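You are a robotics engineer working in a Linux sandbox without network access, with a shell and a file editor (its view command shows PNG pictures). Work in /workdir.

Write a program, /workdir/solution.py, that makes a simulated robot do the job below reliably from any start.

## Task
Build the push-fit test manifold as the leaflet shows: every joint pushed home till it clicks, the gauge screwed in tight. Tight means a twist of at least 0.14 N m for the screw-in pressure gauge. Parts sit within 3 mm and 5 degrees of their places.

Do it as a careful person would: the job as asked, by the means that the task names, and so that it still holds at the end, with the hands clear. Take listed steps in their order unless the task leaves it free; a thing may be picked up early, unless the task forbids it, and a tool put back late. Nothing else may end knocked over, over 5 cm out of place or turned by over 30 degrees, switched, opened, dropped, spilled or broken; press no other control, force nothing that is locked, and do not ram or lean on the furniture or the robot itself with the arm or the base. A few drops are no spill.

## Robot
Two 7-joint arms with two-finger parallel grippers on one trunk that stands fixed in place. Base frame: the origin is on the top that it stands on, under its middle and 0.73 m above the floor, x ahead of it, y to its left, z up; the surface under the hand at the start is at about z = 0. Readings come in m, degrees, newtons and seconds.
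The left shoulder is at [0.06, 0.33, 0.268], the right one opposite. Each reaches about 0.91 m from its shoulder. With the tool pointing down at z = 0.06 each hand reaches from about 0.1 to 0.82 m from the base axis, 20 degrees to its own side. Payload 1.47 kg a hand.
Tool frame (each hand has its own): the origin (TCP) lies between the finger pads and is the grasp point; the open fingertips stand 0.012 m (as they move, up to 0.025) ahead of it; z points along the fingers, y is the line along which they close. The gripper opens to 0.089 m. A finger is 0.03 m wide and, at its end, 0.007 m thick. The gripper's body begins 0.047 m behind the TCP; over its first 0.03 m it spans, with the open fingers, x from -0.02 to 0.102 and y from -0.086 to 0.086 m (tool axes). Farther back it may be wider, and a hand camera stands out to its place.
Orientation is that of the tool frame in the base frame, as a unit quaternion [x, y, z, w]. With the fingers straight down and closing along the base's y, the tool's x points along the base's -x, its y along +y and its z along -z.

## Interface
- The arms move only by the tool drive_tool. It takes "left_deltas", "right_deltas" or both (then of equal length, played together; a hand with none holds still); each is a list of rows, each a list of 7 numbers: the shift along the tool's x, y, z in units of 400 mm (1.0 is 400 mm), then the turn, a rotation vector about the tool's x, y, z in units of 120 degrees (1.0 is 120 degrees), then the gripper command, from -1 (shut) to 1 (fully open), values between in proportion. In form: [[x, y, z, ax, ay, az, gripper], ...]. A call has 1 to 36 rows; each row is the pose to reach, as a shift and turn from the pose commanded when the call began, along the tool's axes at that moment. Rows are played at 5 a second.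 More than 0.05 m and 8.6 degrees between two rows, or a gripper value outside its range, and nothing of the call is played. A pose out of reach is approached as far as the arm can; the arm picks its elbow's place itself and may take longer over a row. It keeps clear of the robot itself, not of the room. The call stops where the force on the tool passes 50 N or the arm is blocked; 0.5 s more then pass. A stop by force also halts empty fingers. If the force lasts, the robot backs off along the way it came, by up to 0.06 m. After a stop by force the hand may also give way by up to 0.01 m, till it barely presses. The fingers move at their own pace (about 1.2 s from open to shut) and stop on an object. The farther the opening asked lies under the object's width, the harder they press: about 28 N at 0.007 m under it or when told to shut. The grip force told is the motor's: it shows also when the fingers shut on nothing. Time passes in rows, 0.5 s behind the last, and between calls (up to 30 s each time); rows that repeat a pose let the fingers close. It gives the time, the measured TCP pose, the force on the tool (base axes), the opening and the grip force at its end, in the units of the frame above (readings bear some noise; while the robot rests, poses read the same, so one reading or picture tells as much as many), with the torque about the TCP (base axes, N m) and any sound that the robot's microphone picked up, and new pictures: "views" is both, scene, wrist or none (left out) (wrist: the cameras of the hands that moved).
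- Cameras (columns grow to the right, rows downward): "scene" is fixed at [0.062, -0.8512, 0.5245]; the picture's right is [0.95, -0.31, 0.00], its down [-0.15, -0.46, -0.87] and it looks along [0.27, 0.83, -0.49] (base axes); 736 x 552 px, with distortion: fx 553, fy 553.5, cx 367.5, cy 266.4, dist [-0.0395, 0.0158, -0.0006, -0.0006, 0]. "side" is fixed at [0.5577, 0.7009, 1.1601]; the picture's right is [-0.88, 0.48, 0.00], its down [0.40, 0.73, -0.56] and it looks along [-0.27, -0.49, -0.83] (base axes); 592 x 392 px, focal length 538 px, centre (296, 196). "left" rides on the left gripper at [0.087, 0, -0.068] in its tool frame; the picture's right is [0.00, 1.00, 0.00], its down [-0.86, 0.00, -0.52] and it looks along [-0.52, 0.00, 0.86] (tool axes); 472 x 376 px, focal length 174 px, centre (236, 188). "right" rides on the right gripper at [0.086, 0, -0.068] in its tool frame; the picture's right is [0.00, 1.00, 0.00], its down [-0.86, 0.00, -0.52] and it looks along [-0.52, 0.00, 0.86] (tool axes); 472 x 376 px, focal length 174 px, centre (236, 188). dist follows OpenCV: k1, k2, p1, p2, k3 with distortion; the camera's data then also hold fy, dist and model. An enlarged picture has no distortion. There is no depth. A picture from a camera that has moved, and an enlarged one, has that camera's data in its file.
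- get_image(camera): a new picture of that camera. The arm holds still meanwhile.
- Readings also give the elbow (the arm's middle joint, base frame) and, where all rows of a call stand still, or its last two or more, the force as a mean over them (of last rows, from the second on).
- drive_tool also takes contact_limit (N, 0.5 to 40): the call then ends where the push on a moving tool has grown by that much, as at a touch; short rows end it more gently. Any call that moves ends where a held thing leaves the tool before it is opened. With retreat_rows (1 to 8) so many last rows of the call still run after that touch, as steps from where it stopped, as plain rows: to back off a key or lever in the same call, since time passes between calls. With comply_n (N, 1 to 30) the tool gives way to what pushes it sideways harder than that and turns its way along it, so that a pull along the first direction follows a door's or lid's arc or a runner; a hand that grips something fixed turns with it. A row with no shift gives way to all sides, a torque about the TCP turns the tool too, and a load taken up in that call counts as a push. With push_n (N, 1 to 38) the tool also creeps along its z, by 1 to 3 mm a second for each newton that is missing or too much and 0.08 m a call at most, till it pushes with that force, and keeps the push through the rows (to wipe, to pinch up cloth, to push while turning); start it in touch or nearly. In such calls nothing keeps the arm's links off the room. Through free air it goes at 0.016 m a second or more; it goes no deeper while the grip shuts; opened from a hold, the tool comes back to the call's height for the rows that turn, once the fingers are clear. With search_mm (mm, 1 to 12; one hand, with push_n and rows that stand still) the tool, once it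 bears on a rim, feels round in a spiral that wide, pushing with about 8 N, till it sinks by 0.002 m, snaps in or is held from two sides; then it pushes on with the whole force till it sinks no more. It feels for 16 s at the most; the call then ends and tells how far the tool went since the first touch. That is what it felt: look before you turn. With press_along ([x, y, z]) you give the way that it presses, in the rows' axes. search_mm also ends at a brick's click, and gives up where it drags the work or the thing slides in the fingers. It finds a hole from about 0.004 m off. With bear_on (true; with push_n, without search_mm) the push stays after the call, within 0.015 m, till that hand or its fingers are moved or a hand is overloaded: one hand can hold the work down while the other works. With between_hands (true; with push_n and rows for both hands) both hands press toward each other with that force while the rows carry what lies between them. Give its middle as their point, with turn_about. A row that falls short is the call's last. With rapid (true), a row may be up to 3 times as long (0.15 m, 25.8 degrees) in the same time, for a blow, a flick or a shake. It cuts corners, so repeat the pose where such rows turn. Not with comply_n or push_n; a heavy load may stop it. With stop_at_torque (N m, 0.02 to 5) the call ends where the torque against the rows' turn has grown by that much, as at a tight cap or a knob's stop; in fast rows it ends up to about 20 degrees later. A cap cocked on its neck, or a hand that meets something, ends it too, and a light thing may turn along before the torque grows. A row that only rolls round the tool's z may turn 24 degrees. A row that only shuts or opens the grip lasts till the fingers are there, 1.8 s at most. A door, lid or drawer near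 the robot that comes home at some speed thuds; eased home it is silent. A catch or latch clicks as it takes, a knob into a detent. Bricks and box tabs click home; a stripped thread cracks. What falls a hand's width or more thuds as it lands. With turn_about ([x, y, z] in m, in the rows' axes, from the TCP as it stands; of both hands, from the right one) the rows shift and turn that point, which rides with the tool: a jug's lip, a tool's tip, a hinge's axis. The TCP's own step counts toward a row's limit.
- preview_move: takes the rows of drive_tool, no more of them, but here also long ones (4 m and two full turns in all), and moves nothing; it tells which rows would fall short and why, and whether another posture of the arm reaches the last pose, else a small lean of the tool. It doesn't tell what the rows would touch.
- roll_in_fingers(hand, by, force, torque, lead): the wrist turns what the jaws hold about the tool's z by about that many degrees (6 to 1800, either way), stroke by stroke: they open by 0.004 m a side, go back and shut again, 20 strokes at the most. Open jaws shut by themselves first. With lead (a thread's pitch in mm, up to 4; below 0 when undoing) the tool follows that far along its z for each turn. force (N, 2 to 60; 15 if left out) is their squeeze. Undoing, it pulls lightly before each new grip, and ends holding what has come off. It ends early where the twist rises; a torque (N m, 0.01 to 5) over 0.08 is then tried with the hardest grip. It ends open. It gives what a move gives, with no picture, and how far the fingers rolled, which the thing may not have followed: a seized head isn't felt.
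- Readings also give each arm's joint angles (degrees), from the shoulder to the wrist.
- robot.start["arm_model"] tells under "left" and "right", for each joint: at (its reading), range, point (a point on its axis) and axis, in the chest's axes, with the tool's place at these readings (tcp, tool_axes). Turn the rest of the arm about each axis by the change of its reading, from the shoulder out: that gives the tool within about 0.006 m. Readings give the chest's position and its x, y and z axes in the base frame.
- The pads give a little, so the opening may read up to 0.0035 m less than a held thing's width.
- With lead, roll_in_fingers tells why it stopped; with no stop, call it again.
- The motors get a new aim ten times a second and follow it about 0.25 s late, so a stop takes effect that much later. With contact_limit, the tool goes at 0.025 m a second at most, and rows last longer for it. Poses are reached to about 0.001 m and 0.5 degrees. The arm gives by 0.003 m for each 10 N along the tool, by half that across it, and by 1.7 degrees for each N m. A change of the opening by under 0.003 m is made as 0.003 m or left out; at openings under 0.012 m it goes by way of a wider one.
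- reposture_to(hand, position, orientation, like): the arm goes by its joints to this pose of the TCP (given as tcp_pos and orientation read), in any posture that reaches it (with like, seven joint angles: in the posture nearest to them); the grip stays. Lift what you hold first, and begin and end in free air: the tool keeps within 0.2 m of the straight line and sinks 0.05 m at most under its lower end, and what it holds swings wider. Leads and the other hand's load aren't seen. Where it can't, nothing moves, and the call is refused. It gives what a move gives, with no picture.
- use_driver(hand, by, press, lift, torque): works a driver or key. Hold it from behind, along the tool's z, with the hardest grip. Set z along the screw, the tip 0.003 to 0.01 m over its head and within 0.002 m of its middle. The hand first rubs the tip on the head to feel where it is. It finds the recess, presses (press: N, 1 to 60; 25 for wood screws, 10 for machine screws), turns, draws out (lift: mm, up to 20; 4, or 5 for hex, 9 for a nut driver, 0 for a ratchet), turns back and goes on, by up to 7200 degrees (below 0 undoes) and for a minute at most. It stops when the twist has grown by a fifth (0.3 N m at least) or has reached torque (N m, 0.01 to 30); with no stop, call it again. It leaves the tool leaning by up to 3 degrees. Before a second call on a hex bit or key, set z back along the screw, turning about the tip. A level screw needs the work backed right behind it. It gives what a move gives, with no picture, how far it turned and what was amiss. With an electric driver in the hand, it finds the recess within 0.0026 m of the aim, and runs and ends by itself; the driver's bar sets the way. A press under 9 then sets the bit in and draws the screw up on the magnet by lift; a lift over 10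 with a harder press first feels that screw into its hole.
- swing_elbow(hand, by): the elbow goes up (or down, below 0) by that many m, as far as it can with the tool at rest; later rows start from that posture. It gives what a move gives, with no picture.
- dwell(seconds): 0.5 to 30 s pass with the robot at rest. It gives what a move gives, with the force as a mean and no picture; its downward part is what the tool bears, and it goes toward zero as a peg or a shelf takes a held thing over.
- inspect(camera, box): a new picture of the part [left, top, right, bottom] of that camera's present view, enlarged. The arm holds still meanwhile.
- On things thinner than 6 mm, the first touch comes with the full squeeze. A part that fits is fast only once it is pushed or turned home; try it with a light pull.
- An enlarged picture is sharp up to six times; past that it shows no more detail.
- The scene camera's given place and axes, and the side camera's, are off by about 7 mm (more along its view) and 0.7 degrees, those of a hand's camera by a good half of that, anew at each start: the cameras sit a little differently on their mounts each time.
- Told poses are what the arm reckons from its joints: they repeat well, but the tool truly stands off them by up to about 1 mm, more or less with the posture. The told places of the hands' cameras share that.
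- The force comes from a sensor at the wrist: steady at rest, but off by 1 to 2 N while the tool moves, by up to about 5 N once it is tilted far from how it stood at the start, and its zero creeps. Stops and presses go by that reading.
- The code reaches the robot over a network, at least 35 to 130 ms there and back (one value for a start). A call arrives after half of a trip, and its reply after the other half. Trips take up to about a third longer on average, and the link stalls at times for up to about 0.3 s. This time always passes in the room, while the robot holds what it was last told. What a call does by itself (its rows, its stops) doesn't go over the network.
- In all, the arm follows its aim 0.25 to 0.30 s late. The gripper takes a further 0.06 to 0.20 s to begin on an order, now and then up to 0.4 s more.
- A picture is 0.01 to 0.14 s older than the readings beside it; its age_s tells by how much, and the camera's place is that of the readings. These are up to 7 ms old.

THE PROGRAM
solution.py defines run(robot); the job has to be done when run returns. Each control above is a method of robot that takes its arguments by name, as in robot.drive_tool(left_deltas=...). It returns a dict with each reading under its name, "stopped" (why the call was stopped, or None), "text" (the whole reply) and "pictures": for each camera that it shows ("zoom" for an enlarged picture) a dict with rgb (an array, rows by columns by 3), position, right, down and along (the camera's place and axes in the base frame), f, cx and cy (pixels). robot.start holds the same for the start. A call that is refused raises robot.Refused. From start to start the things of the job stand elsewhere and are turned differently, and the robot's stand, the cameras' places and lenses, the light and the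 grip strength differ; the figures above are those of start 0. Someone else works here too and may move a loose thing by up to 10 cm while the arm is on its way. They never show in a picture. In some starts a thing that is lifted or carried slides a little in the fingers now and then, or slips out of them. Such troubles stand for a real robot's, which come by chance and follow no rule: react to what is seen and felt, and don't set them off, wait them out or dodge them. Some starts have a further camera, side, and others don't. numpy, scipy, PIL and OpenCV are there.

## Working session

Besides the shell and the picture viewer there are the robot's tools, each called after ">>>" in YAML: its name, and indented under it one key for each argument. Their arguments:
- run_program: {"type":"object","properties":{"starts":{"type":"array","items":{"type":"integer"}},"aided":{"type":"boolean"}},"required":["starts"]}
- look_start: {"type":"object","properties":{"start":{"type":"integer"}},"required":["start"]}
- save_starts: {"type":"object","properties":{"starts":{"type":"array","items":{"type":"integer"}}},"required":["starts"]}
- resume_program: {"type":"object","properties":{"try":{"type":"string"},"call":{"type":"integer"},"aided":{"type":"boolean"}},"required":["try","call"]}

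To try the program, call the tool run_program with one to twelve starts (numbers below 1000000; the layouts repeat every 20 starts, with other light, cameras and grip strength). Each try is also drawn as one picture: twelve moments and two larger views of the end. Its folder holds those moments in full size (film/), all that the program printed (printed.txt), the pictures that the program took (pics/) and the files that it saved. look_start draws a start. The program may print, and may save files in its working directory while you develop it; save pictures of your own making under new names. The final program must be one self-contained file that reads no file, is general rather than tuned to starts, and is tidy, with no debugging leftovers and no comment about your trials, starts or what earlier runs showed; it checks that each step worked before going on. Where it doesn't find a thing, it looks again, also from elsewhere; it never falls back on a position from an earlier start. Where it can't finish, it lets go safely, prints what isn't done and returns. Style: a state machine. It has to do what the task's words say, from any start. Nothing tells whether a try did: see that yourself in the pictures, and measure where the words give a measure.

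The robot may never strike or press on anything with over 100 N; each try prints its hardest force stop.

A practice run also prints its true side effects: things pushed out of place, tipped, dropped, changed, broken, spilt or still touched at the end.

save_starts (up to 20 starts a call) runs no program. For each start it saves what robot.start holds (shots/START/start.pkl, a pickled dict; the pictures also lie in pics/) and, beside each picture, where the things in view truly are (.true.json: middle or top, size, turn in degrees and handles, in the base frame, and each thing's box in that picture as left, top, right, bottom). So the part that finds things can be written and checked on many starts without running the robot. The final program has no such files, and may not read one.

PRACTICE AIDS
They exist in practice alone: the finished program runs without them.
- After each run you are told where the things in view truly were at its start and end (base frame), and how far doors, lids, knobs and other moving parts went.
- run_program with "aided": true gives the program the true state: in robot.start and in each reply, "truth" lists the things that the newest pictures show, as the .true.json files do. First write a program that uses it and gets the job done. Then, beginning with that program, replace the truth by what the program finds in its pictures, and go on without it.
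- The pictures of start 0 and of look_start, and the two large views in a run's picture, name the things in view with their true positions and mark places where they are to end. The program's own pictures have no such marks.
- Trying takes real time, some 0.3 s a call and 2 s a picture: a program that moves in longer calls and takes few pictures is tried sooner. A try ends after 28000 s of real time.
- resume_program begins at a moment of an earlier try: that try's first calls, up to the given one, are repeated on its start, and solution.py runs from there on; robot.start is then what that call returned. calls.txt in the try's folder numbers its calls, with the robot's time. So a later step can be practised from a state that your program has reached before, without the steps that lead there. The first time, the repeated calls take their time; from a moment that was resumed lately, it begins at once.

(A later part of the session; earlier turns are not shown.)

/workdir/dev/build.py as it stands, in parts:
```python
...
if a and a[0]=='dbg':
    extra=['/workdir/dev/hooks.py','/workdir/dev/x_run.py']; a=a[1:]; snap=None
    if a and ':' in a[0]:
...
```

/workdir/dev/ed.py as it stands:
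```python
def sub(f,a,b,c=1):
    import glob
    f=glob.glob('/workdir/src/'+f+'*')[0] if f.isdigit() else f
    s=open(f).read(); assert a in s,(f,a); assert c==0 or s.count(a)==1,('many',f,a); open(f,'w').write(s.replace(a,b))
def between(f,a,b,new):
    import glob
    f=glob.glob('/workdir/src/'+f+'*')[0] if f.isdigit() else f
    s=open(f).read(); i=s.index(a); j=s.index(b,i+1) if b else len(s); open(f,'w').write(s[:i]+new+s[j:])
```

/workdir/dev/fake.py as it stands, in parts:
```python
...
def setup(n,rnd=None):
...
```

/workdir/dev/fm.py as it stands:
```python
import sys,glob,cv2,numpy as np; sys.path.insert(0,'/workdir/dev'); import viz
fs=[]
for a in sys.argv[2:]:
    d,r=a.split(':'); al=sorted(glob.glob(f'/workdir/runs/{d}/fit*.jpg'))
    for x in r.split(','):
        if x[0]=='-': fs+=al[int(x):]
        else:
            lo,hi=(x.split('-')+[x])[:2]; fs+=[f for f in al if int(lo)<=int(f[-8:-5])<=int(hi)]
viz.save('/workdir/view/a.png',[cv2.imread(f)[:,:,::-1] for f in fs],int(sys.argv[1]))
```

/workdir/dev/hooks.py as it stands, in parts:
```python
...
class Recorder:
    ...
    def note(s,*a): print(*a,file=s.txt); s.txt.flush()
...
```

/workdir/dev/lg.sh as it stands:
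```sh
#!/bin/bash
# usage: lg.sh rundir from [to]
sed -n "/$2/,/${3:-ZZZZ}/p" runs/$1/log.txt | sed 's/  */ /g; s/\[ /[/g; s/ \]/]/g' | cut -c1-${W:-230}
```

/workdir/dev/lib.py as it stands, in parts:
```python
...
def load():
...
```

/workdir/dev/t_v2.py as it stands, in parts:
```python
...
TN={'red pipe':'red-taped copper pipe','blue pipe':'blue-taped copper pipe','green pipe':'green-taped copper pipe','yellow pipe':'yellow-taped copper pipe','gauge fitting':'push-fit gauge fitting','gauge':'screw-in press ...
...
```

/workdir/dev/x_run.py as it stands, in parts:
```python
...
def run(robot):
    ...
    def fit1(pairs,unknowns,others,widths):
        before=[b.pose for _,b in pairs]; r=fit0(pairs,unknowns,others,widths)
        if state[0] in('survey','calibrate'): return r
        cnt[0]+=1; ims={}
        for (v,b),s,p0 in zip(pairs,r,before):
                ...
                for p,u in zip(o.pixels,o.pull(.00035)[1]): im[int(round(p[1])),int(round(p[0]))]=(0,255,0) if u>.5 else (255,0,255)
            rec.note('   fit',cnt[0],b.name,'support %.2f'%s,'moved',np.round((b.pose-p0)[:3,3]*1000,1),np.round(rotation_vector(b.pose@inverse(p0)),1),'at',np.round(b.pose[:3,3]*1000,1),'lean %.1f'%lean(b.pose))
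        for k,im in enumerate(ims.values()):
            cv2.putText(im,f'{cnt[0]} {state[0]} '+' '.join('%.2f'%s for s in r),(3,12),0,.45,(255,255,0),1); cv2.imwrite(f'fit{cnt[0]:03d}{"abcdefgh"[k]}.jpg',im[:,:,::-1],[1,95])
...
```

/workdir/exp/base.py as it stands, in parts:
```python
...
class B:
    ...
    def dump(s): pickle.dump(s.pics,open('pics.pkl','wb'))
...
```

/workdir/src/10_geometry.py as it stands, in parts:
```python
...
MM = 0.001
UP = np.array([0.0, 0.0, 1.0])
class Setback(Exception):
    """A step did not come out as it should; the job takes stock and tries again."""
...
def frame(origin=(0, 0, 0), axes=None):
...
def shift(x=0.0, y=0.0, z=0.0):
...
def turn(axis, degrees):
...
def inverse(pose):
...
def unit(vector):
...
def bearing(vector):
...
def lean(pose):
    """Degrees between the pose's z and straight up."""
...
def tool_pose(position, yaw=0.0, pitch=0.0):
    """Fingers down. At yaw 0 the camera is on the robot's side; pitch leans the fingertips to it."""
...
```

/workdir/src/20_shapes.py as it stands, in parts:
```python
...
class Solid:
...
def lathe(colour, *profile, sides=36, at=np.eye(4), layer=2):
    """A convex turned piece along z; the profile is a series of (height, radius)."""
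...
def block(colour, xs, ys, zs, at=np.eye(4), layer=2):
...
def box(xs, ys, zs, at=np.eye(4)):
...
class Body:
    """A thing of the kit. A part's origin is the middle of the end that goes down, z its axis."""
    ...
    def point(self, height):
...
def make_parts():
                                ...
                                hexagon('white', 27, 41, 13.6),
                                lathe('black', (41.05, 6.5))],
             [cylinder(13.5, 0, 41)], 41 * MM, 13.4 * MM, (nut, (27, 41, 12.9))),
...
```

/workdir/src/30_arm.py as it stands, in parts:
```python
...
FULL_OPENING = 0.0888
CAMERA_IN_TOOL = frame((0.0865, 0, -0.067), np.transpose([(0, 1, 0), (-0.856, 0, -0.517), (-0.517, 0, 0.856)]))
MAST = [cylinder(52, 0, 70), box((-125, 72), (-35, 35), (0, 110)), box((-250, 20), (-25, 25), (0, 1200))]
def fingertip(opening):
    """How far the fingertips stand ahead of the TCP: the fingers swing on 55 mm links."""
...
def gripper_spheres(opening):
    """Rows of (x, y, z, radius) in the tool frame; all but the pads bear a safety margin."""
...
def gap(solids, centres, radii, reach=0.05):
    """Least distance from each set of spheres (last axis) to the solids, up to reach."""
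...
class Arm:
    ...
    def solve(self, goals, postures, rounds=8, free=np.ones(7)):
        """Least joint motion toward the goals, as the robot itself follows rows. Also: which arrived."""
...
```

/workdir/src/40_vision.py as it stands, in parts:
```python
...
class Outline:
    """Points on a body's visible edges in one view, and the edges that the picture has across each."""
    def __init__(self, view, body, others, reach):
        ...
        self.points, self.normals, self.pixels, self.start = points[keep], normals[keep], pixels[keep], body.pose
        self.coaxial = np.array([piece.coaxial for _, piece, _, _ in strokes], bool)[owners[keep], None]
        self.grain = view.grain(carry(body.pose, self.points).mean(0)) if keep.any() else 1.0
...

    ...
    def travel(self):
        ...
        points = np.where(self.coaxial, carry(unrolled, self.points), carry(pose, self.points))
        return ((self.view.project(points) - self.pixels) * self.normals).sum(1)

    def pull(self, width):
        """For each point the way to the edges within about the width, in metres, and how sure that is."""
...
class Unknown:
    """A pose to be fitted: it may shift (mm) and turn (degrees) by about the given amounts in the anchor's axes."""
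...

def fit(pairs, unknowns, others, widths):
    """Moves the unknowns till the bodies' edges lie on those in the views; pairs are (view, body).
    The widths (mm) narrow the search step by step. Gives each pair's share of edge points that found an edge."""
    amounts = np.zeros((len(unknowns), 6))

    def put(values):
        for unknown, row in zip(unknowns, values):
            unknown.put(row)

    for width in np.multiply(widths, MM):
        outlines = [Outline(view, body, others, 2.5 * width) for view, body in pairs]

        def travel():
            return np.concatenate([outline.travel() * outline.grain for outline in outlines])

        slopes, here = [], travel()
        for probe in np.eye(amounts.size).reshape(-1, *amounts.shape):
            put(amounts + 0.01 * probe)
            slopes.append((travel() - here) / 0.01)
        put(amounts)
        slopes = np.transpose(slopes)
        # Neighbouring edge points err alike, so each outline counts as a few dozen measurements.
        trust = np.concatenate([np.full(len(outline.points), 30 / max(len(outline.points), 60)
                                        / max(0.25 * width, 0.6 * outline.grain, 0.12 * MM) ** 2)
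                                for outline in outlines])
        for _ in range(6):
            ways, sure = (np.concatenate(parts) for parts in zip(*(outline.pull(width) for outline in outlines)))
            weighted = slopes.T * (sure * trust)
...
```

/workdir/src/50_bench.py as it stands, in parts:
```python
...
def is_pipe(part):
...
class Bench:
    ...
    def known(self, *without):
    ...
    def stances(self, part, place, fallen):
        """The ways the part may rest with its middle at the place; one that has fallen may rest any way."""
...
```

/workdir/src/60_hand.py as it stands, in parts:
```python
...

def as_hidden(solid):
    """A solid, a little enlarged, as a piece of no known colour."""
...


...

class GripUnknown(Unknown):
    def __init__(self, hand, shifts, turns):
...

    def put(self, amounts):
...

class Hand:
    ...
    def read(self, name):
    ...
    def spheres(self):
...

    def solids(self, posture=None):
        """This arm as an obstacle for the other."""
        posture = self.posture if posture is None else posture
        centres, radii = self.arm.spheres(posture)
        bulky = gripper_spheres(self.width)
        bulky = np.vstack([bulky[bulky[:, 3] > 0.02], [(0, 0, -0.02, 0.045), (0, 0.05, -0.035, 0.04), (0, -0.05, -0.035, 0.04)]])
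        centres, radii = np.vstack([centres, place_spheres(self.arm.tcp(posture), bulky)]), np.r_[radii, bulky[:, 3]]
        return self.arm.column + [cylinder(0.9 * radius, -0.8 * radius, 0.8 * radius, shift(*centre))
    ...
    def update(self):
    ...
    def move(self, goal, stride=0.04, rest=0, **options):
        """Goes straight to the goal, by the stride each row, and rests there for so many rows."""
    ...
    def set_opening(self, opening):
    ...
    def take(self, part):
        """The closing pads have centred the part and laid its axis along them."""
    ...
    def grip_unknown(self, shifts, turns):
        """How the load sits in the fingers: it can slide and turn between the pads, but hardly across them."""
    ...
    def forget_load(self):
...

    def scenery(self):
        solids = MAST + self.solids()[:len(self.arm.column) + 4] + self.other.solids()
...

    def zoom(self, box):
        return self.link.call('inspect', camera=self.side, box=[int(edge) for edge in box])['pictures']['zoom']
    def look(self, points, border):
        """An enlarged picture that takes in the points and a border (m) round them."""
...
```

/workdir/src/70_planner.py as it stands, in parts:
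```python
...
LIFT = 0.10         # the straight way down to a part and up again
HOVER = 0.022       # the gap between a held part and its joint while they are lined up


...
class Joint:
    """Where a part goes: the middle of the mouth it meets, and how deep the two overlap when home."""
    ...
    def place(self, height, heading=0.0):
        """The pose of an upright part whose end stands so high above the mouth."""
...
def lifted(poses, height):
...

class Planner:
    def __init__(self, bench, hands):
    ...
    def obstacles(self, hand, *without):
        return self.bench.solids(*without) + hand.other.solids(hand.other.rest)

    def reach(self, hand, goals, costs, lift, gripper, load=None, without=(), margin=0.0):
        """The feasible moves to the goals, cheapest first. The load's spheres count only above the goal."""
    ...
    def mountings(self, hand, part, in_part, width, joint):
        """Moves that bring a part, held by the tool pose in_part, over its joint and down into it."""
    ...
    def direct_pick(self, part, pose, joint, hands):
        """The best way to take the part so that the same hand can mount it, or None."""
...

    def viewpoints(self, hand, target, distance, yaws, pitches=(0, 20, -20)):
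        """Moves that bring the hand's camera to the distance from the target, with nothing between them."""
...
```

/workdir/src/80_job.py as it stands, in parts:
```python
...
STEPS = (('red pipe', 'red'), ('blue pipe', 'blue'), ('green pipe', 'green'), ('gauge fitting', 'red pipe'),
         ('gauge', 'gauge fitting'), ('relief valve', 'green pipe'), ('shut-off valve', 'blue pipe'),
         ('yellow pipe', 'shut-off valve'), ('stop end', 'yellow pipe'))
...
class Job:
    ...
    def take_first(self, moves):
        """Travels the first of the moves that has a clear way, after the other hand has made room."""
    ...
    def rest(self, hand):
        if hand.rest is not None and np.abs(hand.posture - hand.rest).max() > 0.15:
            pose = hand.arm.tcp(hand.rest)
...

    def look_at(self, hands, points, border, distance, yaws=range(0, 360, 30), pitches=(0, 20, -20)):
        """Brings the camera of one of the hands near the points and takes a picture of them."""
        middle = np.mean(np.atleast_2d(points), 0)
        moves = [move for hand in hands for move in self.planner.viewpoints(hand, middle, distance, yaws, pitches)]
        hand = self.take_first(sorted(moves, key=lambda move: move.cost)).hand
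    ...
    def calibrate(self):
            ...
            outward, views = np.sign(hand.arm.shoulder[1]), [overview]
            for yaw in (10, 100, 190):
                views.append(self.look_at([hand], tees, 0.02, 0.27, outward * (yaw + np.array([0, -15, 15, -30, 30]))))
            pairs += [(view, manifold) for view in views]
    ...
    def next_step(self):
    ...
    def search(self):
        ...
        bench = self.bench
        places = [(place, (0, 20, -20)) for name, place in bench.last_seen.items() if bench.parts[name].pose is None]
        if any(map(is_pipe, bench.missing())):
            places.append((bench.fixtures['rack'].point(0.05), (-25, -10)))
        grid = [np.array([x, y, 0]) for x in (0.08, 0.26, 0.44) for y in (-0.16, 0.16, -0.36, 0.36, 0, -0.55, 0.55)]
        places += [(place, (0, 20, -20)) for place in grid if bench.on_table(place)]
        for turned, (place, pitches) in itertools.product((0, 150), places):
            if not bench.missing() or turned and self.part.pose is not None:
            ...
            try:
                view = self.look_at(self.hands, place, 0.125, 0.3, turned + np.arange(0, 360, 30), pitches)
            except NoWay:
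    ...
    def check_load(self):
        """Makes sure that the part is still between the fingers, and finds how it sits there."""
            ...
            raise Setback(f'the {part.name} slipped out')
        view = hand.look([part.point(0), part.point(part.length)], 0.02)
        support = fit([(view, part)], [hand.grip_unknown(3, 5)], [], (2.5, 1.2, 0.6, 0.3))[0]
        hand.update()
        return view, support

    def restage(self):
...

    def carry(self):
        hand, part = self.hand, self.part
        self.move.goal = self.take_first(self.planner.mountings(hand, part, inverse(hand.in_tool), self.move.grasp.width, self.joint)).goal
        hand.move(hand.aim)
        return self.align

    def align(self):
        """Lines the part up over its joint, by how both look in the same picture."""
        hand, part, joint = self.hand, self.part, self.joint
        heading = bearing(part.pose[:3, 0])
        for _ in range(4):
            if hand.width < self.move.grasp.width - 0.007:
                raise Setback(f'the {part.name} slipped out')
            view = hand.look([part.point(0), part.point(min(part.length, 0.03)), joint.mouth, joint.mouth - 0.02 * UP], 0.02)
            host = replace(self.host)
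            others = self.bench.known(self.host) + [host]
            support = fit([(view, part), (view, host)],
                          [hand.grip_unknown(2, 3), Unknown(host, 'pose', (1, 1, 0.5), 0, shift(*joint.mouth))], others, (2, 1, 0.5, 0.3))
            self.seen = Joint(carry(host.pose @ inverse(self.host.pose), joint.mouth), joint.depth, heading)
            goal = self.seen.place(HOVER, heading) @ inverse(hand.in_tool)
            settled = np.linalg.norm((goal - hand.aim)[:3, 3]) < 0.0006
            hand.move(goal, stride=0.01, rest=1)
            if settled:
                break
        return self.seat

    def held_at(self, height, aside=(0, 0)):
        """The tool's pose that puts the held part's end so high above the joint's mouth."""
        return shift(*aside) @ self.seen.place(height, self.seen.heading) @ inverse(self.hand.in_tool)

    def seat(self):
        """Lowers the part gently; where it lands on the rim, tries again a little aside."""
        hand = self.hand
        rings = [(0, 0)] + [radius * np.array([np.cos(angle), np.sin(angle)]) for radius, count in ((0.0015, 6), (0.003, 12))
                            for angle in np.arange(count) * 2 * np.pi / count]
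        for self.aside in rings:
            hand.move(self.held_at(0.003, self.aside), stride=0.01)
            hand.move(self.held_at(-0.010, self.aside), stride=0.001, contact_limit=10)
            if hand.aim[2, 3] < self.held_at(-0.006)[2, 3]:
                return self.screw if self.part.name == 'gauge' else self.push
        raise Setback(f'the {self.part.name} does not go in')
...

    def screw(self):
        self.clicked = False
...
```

```bash
cd /workdir && W=200 dev/lg.sh 012_start47 '== approach blue' '^9[0-2] ' | grep -v repos; W=330 dev/lg.sh 012_start47 '^119 ' '^125 '
```

```text
== approach blue pipe call 66
67 drive r 1 t 127.2 [263.7 -51.9 202.2] F [0. 0.4 -0.2] T [-0.06 0.01 0.] w 0.0347 0.1 
70 drive r 1 t 131.3 [344.6 224.2 155.9] F [0. 0.3 0.2] T [-0.05 0. 0.] w 0.0347 0.0 
 fit 12 blue pipe support 0.71 moved [0.3 -0.3 -0.3] [-0.1 -0. -0.2] at [344.8 223.7 4.6] lean 0.1
 fit 13 blue pipe support 0.71 moved [0.2 -0.1 -0.3] [-0.1 -0. -0.4] at [344.8 223.7 4.6] lean 0.1
== grip blue pipe call 71 pitch 0 [-0. 0. 51.] cost 0.33 right
72 drive r 5 t 133.5 [344.7 224.2 90.7] F [0.1 0.6 -0.1] T [-0.09 0.02 0.] w 0.0347 0.0 
 fit 14 blue pipe support 0.69 moved [-0.2 0.1 -0.7] [0. -0. 0.1] at [344.9 223. 3.9] lean 0.1
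 fit 15 blue pipe support 0.69 moved [-0. 0.2 -0.7] [0. -0. 0.1] at [344.9 223. 4.] lean 0.1
74 drive r 1 t 134.8 [344.4 222.9 83.2] F [-0.2 0.4 0.2] T [-0.07 -0.03 0.] w 0.0347 0.2 
75 drive r 10 {'contact_limit': 6} t 137.5 [344.5 223. 55.] F [-0.3 0.5 0.3] T [-0.09 -0.04 0.] w 0.0344 0.1 
76 drive r 1 t 138.9 [344.9 222.9 55.] F [0. 0.4 0.1] T [-0.05 -0.04 0.] w 0.0143 27.9 
77 drive r 5 t 140.5 [344.6 222.7 80.] F [-0.2 0. -0.4] T [-0.02 -0.02 0.] w 0.0143 27.4 
78 drive r 4 t 142.1 [344.9 223.1 154.9] F [-0.2 0.4 -0.1] T [-0.05 -0.02 0.] w 0.0143 27.8 
 fit 16 blue pipe support 0.65 moved [-0.4 -0.8 0.5] [1. 0. -0.] at [344.3 222.4 104.3] lean 1.0
== carry blue pipe call 79
81 drive r 1 t 145.1 [265.8 45.2 144.3] F [0.2 0.3 -0.2] T [-0.04 0.04 0.] w 0.0143 28.0 
== align blue pipe call 81
 fit 17 blue pipe support 0.69 moved [-0.4 -0.7 -2.5] [1.3 -0.2 -0.] at [264.4 43.2 91.3] lean 1.2
 fit 17 manifold support 0.69 moved [0.1 0.7 0.7] [0. 0. 0.] at [264.5 -50.1 0.7] lean 0.0
83 drive r 2 t 146.5 [266.1 47.7 147.8] F [0. 0.4 -0.2] T [-0.07 -0.01 -0.01] w 0.0143 27.6 
 end-mouth [0.1 -0.1 22.1] aimed [0. 0. 22.] lean 0.3
 fit 18 blue pipe support 0.68 moved [-0.2 -1.3 -1.5] [0.8 -0.2 0.] at [264.4 43.6 93.3] lean 1.1
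 fit 18 manifold support 0.67 moved [0.1 0.5 0.8] [0. 0. 0.] at [264.4 -50.2 0.8] lean 0.0
85 drive r 2 t 147.9 [267. 50.1 148.8] F [0. 0.2 0.1] T [-0.02 0.01 0.] w 0.0143 28.0 
 end-mouth [0.2 0.1 21.7] aimed [0. -0. 22.] lean 0.3
 fit 19 blue pipe support 0.69 moved [-0. 0.2 -0.2] [0.1 -0.1 -0.] at [264.6 45.1 94.3] lean 0.2
 fit 19 manifold support 0.66 moved [0.2 0.7 0.7] [0. 0. 0.] at [264.6 -50. 0.7] lean 0.0
87 drive r 2 t 149.4 [266.9 50. 148.8] F [0.1 0.2 -0.2] T [-0.02 0.03 0.] w 0.0143 28.0 
 end-mouth [-0.1 0.1 21.5] aimed [0. 0. 22.] lean 0.2
== seat blue pipe call 87
88 drive r 2 t 150.4 [267. 50. 130.5] F [0. 0.1 0.] T [-0.02 0. 0.] w 0.0143 27.7 
 end-mouth [0. 0.1 3.2] aimed [0. 0. 3.] lean 0.2
89 drive r 13 {'contact_limit': 10} t 153.9 [267.5 50.6 122.5] F [-0.1 0.2 0.3] T [-0.06 -0.01 0.] w 0.0143 27.6 stopped in row 13 (right hand): the force on the tool changed by as much as was asked; 
 end-mouth [0.5 0.7 -4.8] aimed [0. 0. -10.] lean 0.2
90 drive r 1 t 154.7 [267.3 49.4 130.1] F [-0.2 0.1 -0.1] T [-0.03 -0.02 0.] w 0.0143 28.1 
119 drive r 13 {'contact_limit': 10} t 216.3 [265. 46. 121.2] F [-0.2 -0.6 0.7] T [-0.03 0. 0.] w 0.0143 28.1 stopped in row 13 (right hand): the force on the tool changed by as much as was asked; the commanded pose now lies on the row's line, as far along as the tool got ["stopped in row 13 (right hand): the force on the tool c
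 end-mouth [-1.5 -3.8 -6.1] aimed [-1.5 -2.6 -10.] lean 0.2
== push blue pipe call 119
120 drive r 5 {'contact_limit': 10} t 217.7 [265.3 46.5 121.4] F [-0.5 -0.6 0.6] T [-0.02 -0.06 0.] w 0.0143 28.2 stopped in row 4 (right hand): the force on the tool changed by as much as was asked; the commanded pose now lies on the row's line, as far along as the tool got ["stopped in row 4 (right hand): the force on the tool
 end-mouth [-1.2 -3.5 -5.9] aimed [-1.5 -2.6 -15.] lean 0.3
121 drive r 21 {'contact_limit': 30} t 222.8 [265.8 46.8 113.] F [-0.3 -0.3 -0.1] T [0.11 -0.08 -0.02] w 0.0143 27.6 stopped in row 21 (right hand): the force on the tool changed by as much as was asked; the commanded pose now lies on the row's line, as far along as the tool got ["stopped in row 21 (right hand): the force on the
 end-mouth [-1.1 -3.3 -14.2] aimed [-1.5 -2.6 -26.] lean 0.3
122 drive r 16 {'contact_limit': 30} t 226.2 [265.5 47. 112.5] F [1.6 -1.6 0.6] T [0.07 -0.14 -0.03] w 0.0143 27.3 stopped in row 14 (right hand): the force on the tool changed by as much as was asked; the commanded pose now lies on the row's line, as far along as the tool got ["stopped in row 14 (right hand): the force on the t
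 end-mouth [-1. -3. -14.8] aimed [-1.5 -2.6 -30.] lean 0.3
== release blue pipe call 122
123 drive r 2 t 227.2 [265.8 46.9 112.5] F [0.7 -7.9 11.3] T [-0.2 -0.16 0.] w 0.0143 28.1 
 end-mouth [-1. -3.1 -14.8] aimed [-1.5 -2.6 -20.] lean 0.1
124 drive r 1 t 228.9 [265.6 46.8 112.4] F [-0.1 -0.1 0.4] T [0.01 -0.01 0.] w 0.0272 0.0 
125 drive r 4 t 230.3 [265.2 50.6 157.5] F [-0.5 0.1 0.1] T [-0.03 -0.07 0.] w 0.0272 0.2 
```

```bash
cd /workdir && python dev/fm.py 4 012_start47:16,17,19; python - <<'EOF'
import re
L=open('/workdir/runs/012_start47/log.txt').read().split('\n')
on=False
for l in L:
    if l.startswith('=='): on='gauge' in l and l.split()[1] in('grip','align')
    if on and ('fit' in l): print(re.sub(' +',' ',l))
EOF
cp view/a.png view/b.png; python dev/fm.py 4 012_start47:-12
```

```text
== grip gauge fitting call 171 pitch -60 [-14. 0. 6.] cost 0.50 right
 fit 31 gauge fitting support 0.81 moved [-0.3 -0.3 -0.1] [-0. 0.3 -0.1] at [ 411.7 -512.1 15.6] lean 95.8
 fit 32 gauge fitting support 0.81 moved [-1.7 0.7 2.2] [ 5.7 -0.9 4.6] at [ 411.7 -512.1 15.6] lean 95.7
 fit 33 gauge fitting support 0.72 moved [-0.6 -0.6 -0.3] [-0.4 -0. 0.8] at [ 410.8 -512.4 113.8] lean 95.4
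== align gauge fitting call 182
 fit 34 gauge fitting support 0.57 moved [-0.5 0.5 -1.1] [ 0.3 0.2 -0. ] at [263.7 -50.1 203.1] lean 0.3
 fit 34 red pipe support 0.76 moved [ 0.5 -2.2 2.1] [0. 0. 0.] at [264.9 -52.9 54.1] lean 0.0
 fit 35 gauge fitting support 0.56 moved [-0.1 0.1 0.2] [-0.3 0.1 0. ] at [264.7 -53.2 206.5] lean 0.3
 fit 35 red pipe support 0.77 moved [ 0.4 -2.1 2.1] [0. 0. 0.] at [264.8 -52.9 54.1] lean 0.0
 fit 38 gauge support 0.65 moved [ 0.6 -0.1 -0. ] [0. 0.2 1.8] at [ 465.7 -315.3 0.9] lean 0.4
 fit 39 gauge support 0.65 moved [ 0.9 -0.2 0.7] [0. 0.3 1.9] at [ 465.6 -315.2 0.7] lean 0.3
 fit 40 gauge support 0.61 moved [-2.4 0.9 -1.9] [ 0.3 1.1 -0. ] at [ 462.9 -314.7 99.7] lean 1.5
 fit 41 gauge support 0.59 moved [-0.2 -0.8 0.9] [-1.3 0. -0. ] at [264.1 -51.6 225.6] lean 1.3
 fit 41 gauge fitting support 0.55 moved [ 0.2 -0.7 0.3] [0. 0. 0.] at [264.6 -51.5 162.3] lean 0.0
 fit 42 gauge support 0.59 moved [-0. -0.1 -0.4] [-0.1 0.1 0. ] at [264.6 -51.7 225.1] lean 0.2
 fit 42 gauge fitting support 0.56 moved [ 0.3 -0.6 0.1] [0. 0. 0.] at [264.6 -51.4 162.1] lean 0.0
```

View /workdir/view/b.png

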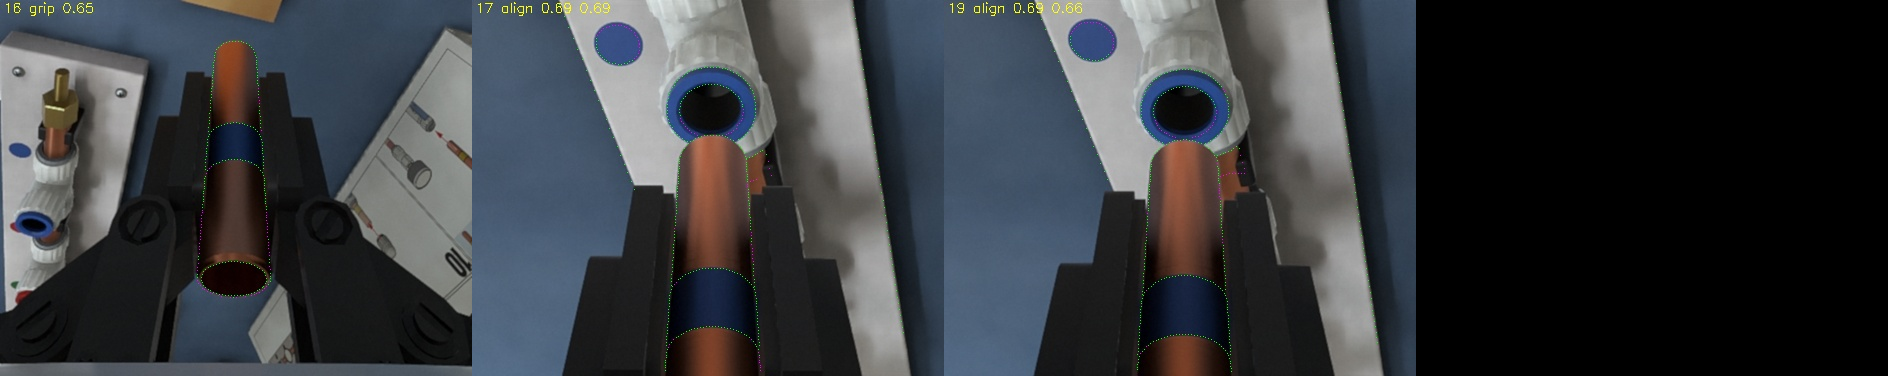

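View /workdir/view/a.png

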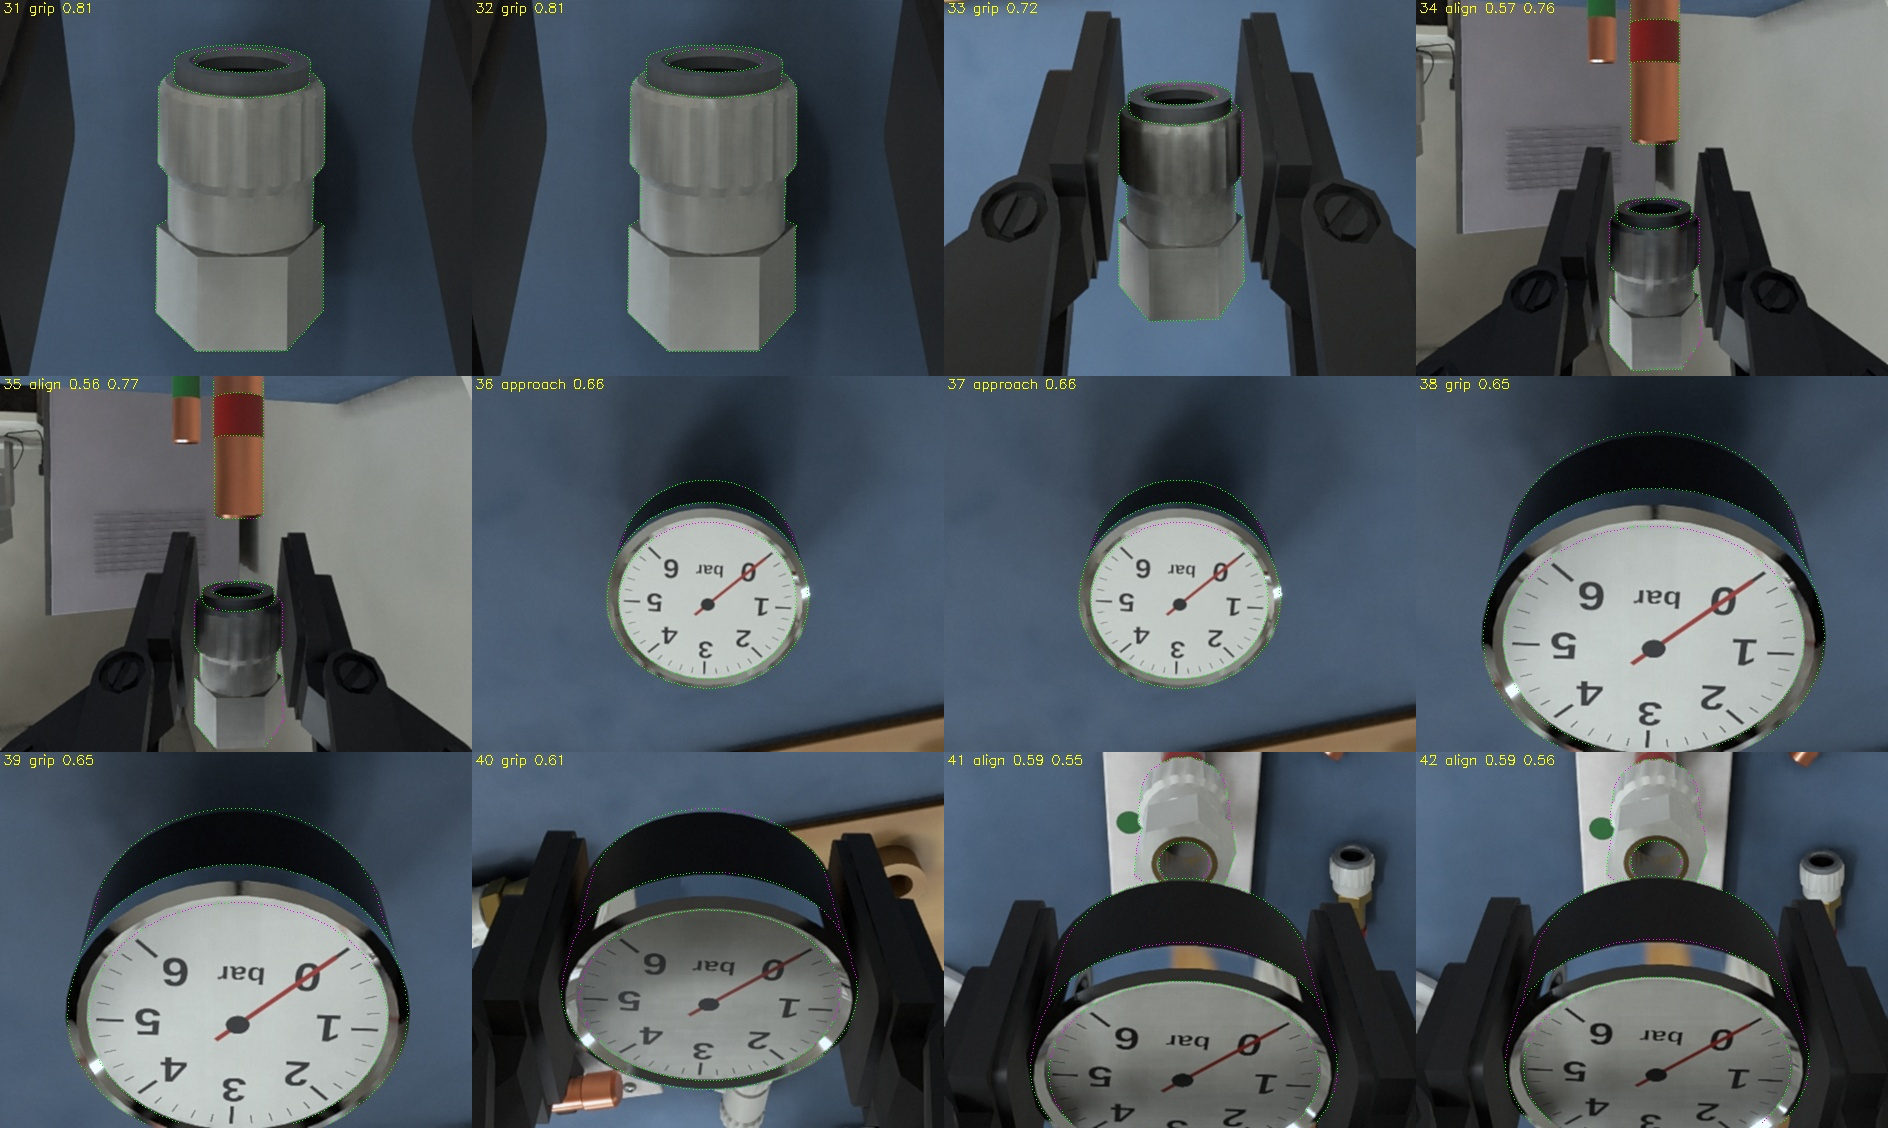

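```bash
cd /workdir/dev && python - <<'EOF'
from ed import *
# --- edge bias in the fit
sub('40',"        self.coaxial = np.array(","        self.outer, self.swell = ~same_body[keep], 0.0      # blur and shading make a body look thicker or thinner\n        self.coaxial = np.array(")
sub('40',"* self.normals).sum(1)\n\n    def pull","* self.normals).sum(1) + self.outer * self.swell / self.grain\n\n    def pull")
between('40',"def fit(pairs",None,'''def fit(pairs, unknowns, others, widths):
    """Moves the unknowns till the bodies' edges lie on those in the views; pairs are (view, body).
    The widths (mm) narrow the search step by step. Gives each pair's share of edge points that found an edge."""
    amounts = np.zeros(6 * len(unknowns) + len(pairs))

    def travel(values):
        for unknown, row in zip(unknowns, values[len(pairs):].reshape(-1, 6)):
            unknown.put(row)
        for outline, value in zip(outlines, values):
            outline.swell = value * max(0.1 * MM, 0.5 * outline.grain)
        return np.concatenate([outline.travel() * outline.grain for outline in outlines])

    for width in np.multiply(widths, MM):
        outlines = [Outline(view, body, others, 2.5 * width) for view, body in pairs]
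        slopes = np.array([travel(amounts + 0.01 * probe) for probe in np.eye(len(amounts))])
        slopes = (slopes - travel(amounts)) / 0.01
        # Neighbouring edge points err alike, so each outline counts as a few dozen measurements.
        trust = np.concatenate([np.full(len(outline.points), 30 / max(len(outline.points), 60)
                                        / max(0.25 * width, 0.6 * outline.grain, 0.15 * MM) ** 2)
                                for outline in outlines])
        for _ in range(6):
            ways, sure = (np.concatenate(parts) for parts in zip(*(outline.pull(width) for outline in outlines)))
            weighted = slopes * (sure * trust)
            amounts = amounts + np.linalg.solve(weighted @ slopes.T + np.eye(len(amounts)), weighted @ ways - amounts)
            travel(amounts)
    return [float(outline.pull(0.35 * MM)[1].sum() / max(len(outline.points), 20)) for outline in outlines]
''')
# --- gripper as seen from anywhere
between('60',"def as_hidden(","class GripUnknown",'''def as_piece(solid, colour, spare=0):
    x, y, z = solid.half / MM + spare
    if solid.round:
        return lathe(colour, (-z, x), (z, x), sides=14, at=solid.pose)
    return block(colour, (-x, x), (-y, y), (-z, z), at=solid.pose)


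def finger_solids(side, opening):
    """A finger's pad, the block behind it and the room that its links take, in the tool frame."""
    half, tip = opening / 2 / MM, fingertip(opening) / MM
    return [box((-15, 15), side * np.array([half, half + 7]), (tip - 39, tip)),
            box((-9, 9), side * np.array([half + 1, half + 14]), (tip - 50, tip - 9)),
            box((-16, 16), side * np.array([half + 2, 90]), (-70, tip - 35))]


''')
sub('60',"""    def solids(self, posture=None):
        \"\"\"This arm as an obstacle for the other.\"\"\"
        posture = self.posture if posture is None else posture
        centres, radii = self.arm.spheres(posture)
        bulky = gripper_spheres(self.width)
        bulky = np.vstack([bulky[bulky[:, 3] > 0.02], [(0, 0, -0.02, 0.045), (0, 0.05, -0.035, 0.04), (0, -0.05, -0.035, 0.04)]])
""","""    def solids(self, posture=None):
        \"\"\"This arm as an obstacle for the other: its column and links, and as the last three its fingers.\"\"\"
        posture = self.posture if posture is None else posture
        centres, radii = self.arm.spheres(posture)
        bulky = gripper_spheres(self.width)
        bulky = np.vstack([bulky[bulky[:, 3] > 0.02], [(0, y, -0.015 - 0.4 * abs(y), 0.043) for y in (-0.05, 0, 0.05)]])
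""")
between('60',"    def scenery(self):","    def zoom(",'''    def gripper_seen_from(self, eye):
        """The fingers, before or behind what they hold, and the housing."""
        pose, bodies = self.pose, []
        for side in (-1, 1):
            pieces = map(as_piece, finger_solids(side, self.width), ('black', 'black', 'hidden'))
            before = side * carry(inverse(pose), eye)[1] > self.width / 2
            bodies.append(Body('finger', list(pieces), [], pose=pose, front=3 if before else 1))
        return bodies + [Body('housing', [block('hidden', (-25, 25), (-54, 54), (-64, -42))], [], pose=pose, front=3)]

    def scenery(self):
        """What this hand's camera sees of the robot."""
        solids = MAST + self.solids()[:len(self.arm.column) + 4] + self.other.solids()[:-3]
        robot = Body('robot', [as_piece(solid, 'hidden', 8) for solid in solids], [], pose=np.eye(4))
        eye = (self.pose @ CAMERA_IN_TOOL)[:3, 3]
        own = [replace(body, front=4) if self.load is None else body for body in self.gripper_seen_from(eye)]
        return [robot] + self.other.gripper_seen_from(eye) + own

''')
# --- viewpoints
sub('70',"""        return self.bench.solids(*without) + hand.other.solids(hand.other.rest)
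""","""        \"\"\"The other arm counts where it rests, or, if it holds a part, with room to mount it and draw back.\"\"\"
        other = hand.other
        if other.load is None:
            return self.bench.solids(*without) + other.solids(other.rest)
        seated = lifted(other.pose, -HOVER - 0.025)
        postures, _ = other.arm.solve(np.array([seated, seated @ shift(z=-DRAW_BACK)]), np.array([other.posture] * 2))
        return self.bench.solids(*without) + [solid for posture in (other.posture, *postures) for solid in other.solids(posture)]
""")
sub('70',"HOVER = 0.022       # the gap between a held part and its joint while they are lined up\n","HOVER = 0.015       # the gap between a held part and its joint while they are lined up\nDRAW_BACK = 0.05    # how far the fingers draw back from a mounted part\n")
between('70',"    def viewpoints(",None,'''    def aimings(self, hand, target, eyes, costs):
        """Moves that bring the hand's camera to one of the eyes, facing the target."""
        goals, totals = [], []
        for eye, cost in zip(eyes, costs):
            azimuth, slant = bearing(eye - target), np.degrees(np.arccos(unit(eye - target)[2]))
            for yaw, pitch, more in ((180, 19 - slant, 0), (180, 38 - slant, 0.15), (0, 15 + slant, 0.15)):
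                goals.append(tool_pose(eye, azimuth + yaw, pitch) @ shift(*-CAMERA_IN_TOOL[:3, 3]))
                totals.append(cost + more)
        return self.reach(hand, np.array(goals), totals, 0, hand.spheres(), without=(hand.load,), margin=0.018)

    def viewpoints(self, hand, target, distance, azimuths, slants):
        """Moves that give a clear view of the target; the first azimuths and slants are preferred."""
        eyes = np.array([eye_point(target, azimuth, slant, distance + more)
                         for azimuth in azimuths for slant in slants for more in (0, 0.08)])
        costs = np.array([0.02 * i + 0.1 * j + more
                          for i in range(len(azimuths)) for j in range(len(slants)) for more in (0, 0.4)])
        costs += 2 * ~in_sight(self.obstacles(hand) + hand.arm.column, eyes, target, 0.05, 0.012)
        return self.aimings(hand, target, eyes, costs)

    def side_views(self, holder, host, joint):
        """Moves that let the free hand watch the held part and its joint from across the holder's line of sight."""
        part, watcher = holder.load, holder.other
        grid = np.array(list(itertools.product(range(0, 360, 12), (80, 68, 56), (0.24, 0.33, 0.44))))
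        eyes = np.array([eye_point(joint.mouth, *row) for row in grid])
        across = unit(np.cross(UP, eyes - joint.mouth))
        fingers = [Solid(holder.pose @ solid.pose, solid.half, False)
                   for side in (-1, 1) for solid in finger_solids(side, holder.width)]
        solids = self.bench.solids(part, host)[1:] + holder.solids()[:-3] + watcher.arm.column + fingers
        radius, seen = min(part.radius, 0.012) - 0.002, {}
        for height, side in itertools.product((-HOVER - 0.004, 0.002, 0.012, part.length - 0.003), (-1, 1)):
            points = joint.mouth + (HOVER + height) * UP + side * (radius if height > 0 else 0.007) * across
            seen.setdefault(height, []).append(in_sight(solids, eyes, points, 0.002, 0.0))
        mouth, end, nut, top = (np.mean(sides, 0) for sides in seen.values())
        crosswise = np.abs(across @ np.cross(UP, holder.pose[:3, 1]))
        worth = crosswise * mouth * (0.35 * np.sqrt(end) + 0.35 * np.sqrt(nut) + 0.3 * top)
        costs = 3 * (1 - worth) + 1.5 * grid[:, 2] + 0.008 * (80 - grid[:, 1])
        return self.aimings(watcher, joint.mouth + HOVER * UP, eyes[worth > 0.15], costs[worth > 0.15])
''')
sub('70',"class Planner:",'''def eye_point(target, azimuth, slant, distance):
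    return target + distance * (turn('z', azimuth) @ turn('y', slant))[:3, 2]


def in_sight(solids, eyes, points, beyond, margin):
    """For each eye, whether its line to the point is clear, from so far beyond the point on."""
    lengths = np.linalg.norm(eyes - points, axis=1)
    steps = np.geomspace(beyond + 0.02, lengths + 0.02, 40).T - 0.02
    return gap(solids, np.reshape(points, (-1, 1, 3)) + steps[..., None] * unit(eyes - points)[:, None], margin, 0.005) > 0


class Planner:''')
sub('80',"yaws=range(0, 360, 30), pitches=(0, 20, -20)):","azimuths=range(180, 540, 30), slants=(19, 2, 39)):")
sub('80',"middle, distance, yaws, pitches)]","middle, distance, azimuths, slants)]")
sub('80',"for yaw in (10, 100, 190):","for azimuth in (190, 280, 10):")
sub('80',"outward * (yaw + np.array([0, -15, 15, -30, 30]))","outward * (azimuth + np.array([0, -15, 15, -30, 30]))")
sub('80',"(place, (0, 20, -20))","(place, (19, 2, 39))",0)
sub('80',"(-25, -10)))","(44, 30)))")
sub('80',"for turned, (place, pitches) in","for turned, (place, slants) in")
sub('80',"turned + np.arange(0, 360, 30), pitches)","turned + np.arange(180, 540, 30), slants)")
sub('80',"        if hand.rest is not None and np.abs","        if hand.load is None and hand.rest is not None and np.abs")
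sub('80',"""        view = hand.look([part.point(0), part.point(part.length)], 0.02)
        support = fit([(view, part)], [hand.grip_unknown(3, 5)], [], (2.5, 1.2, 0.6, 0.3))[0]
        hand.update()
        return view, support
""","""        view = hand.look([part.point(0), part.point(part.length)], 0.015)
        before = hand.in_tool
        support = fit([(view, part)], [hand.grip_unknown(0.5, 0.7)], [], (1.2, 0.6, 0.3))[0]
        if support < 0.45:
            hand.in_tool = before
            support = fit([(view, part)], [hand.grip_unknown(4, 8)], [], (4, 2.5, 1.2, 0.6, 0.3))[0]
        hand.update()
        return view, support
""")
between('80',"    def carry(self):","    def screw(self):",'''    def carry(self):
        """Brings the part over its joint, and the free hand's camera to the side of it."""
        hand, part = self.hand, self.part
        self.take_first(self.planner.mountings(hand, part, inverse(hand.in_tool), self.move.grasp.width, self.joint))
        hand.move(hand.aim)
        self.check_load()
        try:
            self.watcher = self.take_first(self.planner.side_views(hand, self.host, self.joint)).hand
            self.watcher.move(self.watcher.aim)
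        except NoWay:
            self.watcher = None
        self.seen = Joint(self.joint.mouth, self.joint.depth, bearing(part.pose[:3, 0]))
        return self.align

    def sight_joint(self):
        """Finds how the part sits in the fingers and where its joint is, from both in the same pictures."""
        hand, part, mouth = self.hand, self.part, self.joint.mouth
        if hand.width < self.move.grasp.width - 0.007:
            raise Setback(f'the {part.name} slipped out')
        points = [part.point(0), part.point(min(part.length, 0.05)), mouth, mouth - 0.015 * UP]
        views = [each.look(points, part.radius + 0.008) for each in (hand, self.watcher) if each is not None]
        host = replace(self.host)
        loosely = 3 if len(views) > 1 else 0.7
        unknowns = [hand.grip_unknown(loosely, loosely), Unknown(host, 'pose', (1, 1, 0.7), 0, shift(*mouth))]
        unknowns += [Unknown(view, 'told', slack, 0.12, view.told) for view, slack in zip(views, (0.3, 1.5))]
        fit([(view, body) for view in views for body in (part, host)], unknowns,
            self.bench.known(self.host) + [host], (2.5, 1.2, 0.6, 0.3))
        self.seen.mouth = carry(host.pose @ inverse(self.host.pose), mouth)

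    def held_at(self, height, aside=(0, 0)):
        """The tool's pose that puts the held part's end so high above the joint's mouth."""
        return shift(*aside) @ self.seen.place(height, self.seen.heading) @ inverse(self.hand.in_tool)

    def offset(self):
        """From the joint's mouth to the held part's end."""
        return self.part.pose[:3, 3] - self.seen.mouth

    def align(self):
        """Lines the part up over its joint."""
        for height in (0.008, 0.004, 0.004, 0.004):
            self.sight_joint()
            if self.offset()[2] < 0.01 and np.linalg.norm(self.offset()[:2]) < 0.001 and lean(self.part.pose) < 1.2:
                break
            self.hand.move(self.held_at(height), stride=0.01, rest=1)
        return self.seat

    def seat(self):
        """Lowers the part gently; where it lands on the rim, tries again a little aside."""
        hand, inside = self.hand, 0.003 if self.part.name == 'gauge' else 0.006
        rings = [(0, 0)] + [radius * np.array([np.cos(angle), np.sin(angle)]) for radius, count in ((0.0015, 6),)
                            for angle in np.arange(count) * 2 * np.pi / count]
        for self.aside in rings:
            hand.move(self.held_at(0.003, self.aside), stride=0.01, rest=1)
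            hand.move(self.held_at(-inside - 0.003, self.aside), stride=0.001, contact_limit=9)
            if self.offset()[2] < -inside:
                return self.screw if self.part.name == 'gauge' else self.push
        raise Setback(f'the {self.part.name} does not go in')

    def push(self):
        """Pushes harder step by step till the joint clicks, keeping the push straight."""
        hand, clicks = self.hand, self.link.clicks
        hand.move(self.held_at(-0.016, self.aside), stride=0.002, contact_limit=20)
        line = self.offset()[:2]
        for depth in np.arange(0.023, 0.040, 0.0025):
            self.aside = self.aside - 0.8 * (self.offset()[:2] - line)
            hand.move(self.held_at(-depth, self.aside), stride=0.002)
            if self.link.clicks > clicks or hand.read('contact_force')[2] > 34 or self.offset()[2] < -0.024:
                break
        self.clicked = self.link.clicks > clicks
        return self.release

    def release(self):
        hand, part = self.hand, self.part
        hand.move(hand.pose, stride=0.005)
        hand.forget_load()
        part.pose, part.sunk = self.joint.place(-self.joint.depth, self.seen.heading), self.joint.depth * is_pipe(part)
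        hand.set_opening(min(self.move.grasp.width + 0.012, FULL_OPENING))
        hand.move(hand.aim @ shift(z=-DRAW_BACK), stride=0.015)
        print(part.name, 'clicked' if self.clicked else 'NO CLICK')
        self.bench.mounted.append(part.name)
        self.setbacks = 0
        return self.next_step

''')
sub('20',"lathe('black', (41.05, 6.5))]","lathe('brass', (41.05, 8)), lathe('hidden', (41.1, 6.6))]")
s=open('x_run.py').read()
s=s.replace("""            rec.note('   fit',cnt[0]""","""            if b.front==2: rec.note('   in_tool',np.round(job.hand.in_tool[:3,3]*1000,1),np.round(job.hand.in_tool[:3,2],3),'swell')
            rec.note('   fit',cnt[0]""".replace(",'swell'",""))
s=s.replace("        for k,im in enumerate(ims.values()):","""        if state[0] in('align','carry','check','exp'):
            pickle.dump(([(v.tone.astype(np.float16),v.told,v.lens.correction,v.lens.table,v.focal,v.centre,[(x.name,[(p.corners.astype(np.float32),p.colour) for p in x.pieces],x.pose,x.front) for x in v.scenery],b.name,b.pose,b.front,b.sunk) for v,b in pairs]),open(f'fit{cnt[0]:03d}.pkl','wb'))
        for k,im in enumerate(ims.values()):""")
open('x_run.py','w').write(s)
EOF
cat > t13.py <<'EOF'
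from fake import *
store=pickle.load(open('dev/poses.pkl','rb'))
for n in map(int,sys.argv[1:]):
    job,T,M=setup(n); b=job.bench; pl=job.planner; rnd=np.random.default_rng(n)
    for k,p in b.parts.items():
        if k in store.get(n,{}): p.pose=store[n][k]
        else:
            st=b.stances(p,np.array(T[TN[k]]['centre']),False); p.pose=st[rnd.integers(len(st))]
    print('start',n)
    for name,host in STEPS:
        job.next_step(); p,j=job.part,job.joint
        mv=pl.direct_pick(p,p.pose,j,job.hands)
        if mv:
            h=mv.hand; job.link.reading[h.side+'_width']=mv.grasp.width; job.take_first([mv]); p.pose=h.pose@inverse(mv.grasp.pose); h.take(p)
            mo=job.take_first(pl.mountings(h,p,mv.grasp.pose,mv.grasp.width,j)); t=time.time()
            sv=pl.side_views(h,job.host,j); t=time.time()-t; l=job.link.robot.legs
            if sv:
                w=job.take_first(sv); e=(w.goal@CAMERA_IN_TOOL)[:3,3]-j.mouth
                print('  %-15s'%name,h.side,'pitch',mv.grasp.pitch,'cam az',round(bearing((h.pose@CAMERA_IN_TOOL)[:3,3]-j.mouth)),'watch %.2f'%w.cost,len(sv),'az',round(bearing(e)),'dist %.2f'%np.linalg.norm(e),'elev',round(np.degrees(np.arcsin(unit(e)[2]))),'legs',job.link.robot.legs-l,'%.1fs'%t)
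            else: print('  %-15s'%name,h.side,'pitch',mv.grasp.pitch,'NO WATCH')
            h.forget_load()
            if sv: job.rest(h.other)
        p.pose=j.place(-j.depth,180.); b.mounted.append(name)
EOF
cd ..; (python dev/t13.py 47 46 > /tmp/o1 2>&1 & python dev/t13.py 51 58; wait; cat /tmp/o1)
```

```text
start 51
  red pipe        right pitch -15 cam az 165 watch 1.14 288 az 60 dist 0.24 elev 10 legs 1 2.0s
start 47
  red pipe        right pitch 0 cam az 60 watch 1.75 264 az -12 dist 0.24 elev 22 legs 2 2.5s
  blue pipe       right pitch 0 cam az 30 watch 1.88 249 az -36 dist 0.24 elev 10 legs 2 2.4s
  green pipe      right pitch -15 cam az 30 watch 1.76 289 az 120 dist 0.33 elev 34 legs 1 2.2s
Traceback (most recent call last):
  File "/workdir/dev/t13.py", line 14, in <module>
    h=mv.hand; job.link.reading[h.side+'_width']=mv.grasp.width; job.take_first([mv]); p.pose=h.pose@inverse(mv.grasp.pose); h.take(p)
                                                                 ~~~~~~~~~~~~~~^^^^^^
  File "/workdir/src/80_job.py", line 65, in take_first
    raise NoWay('no way to get the hand there')
sol.NoWay: no way to get the hand thereTraceback (most recent call last):
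  File "/workdir/dev/t13.py", line 14, in <module>
    h=mv.hand; job.link.reading[h.side+'_width']=mv.grasp.width; job.take_first([mv]); p.pose=h.pose@inverse(mv.grasp.pose); h.take(p)
                                                                 ~~~~~~~~~~~~~~^^^^^^
  File "/workdir/src/80_job.py", line 65, in take_first
    raise NoWay('no way to get the hand there')
sol.NoWay: no way to get the hand there
```

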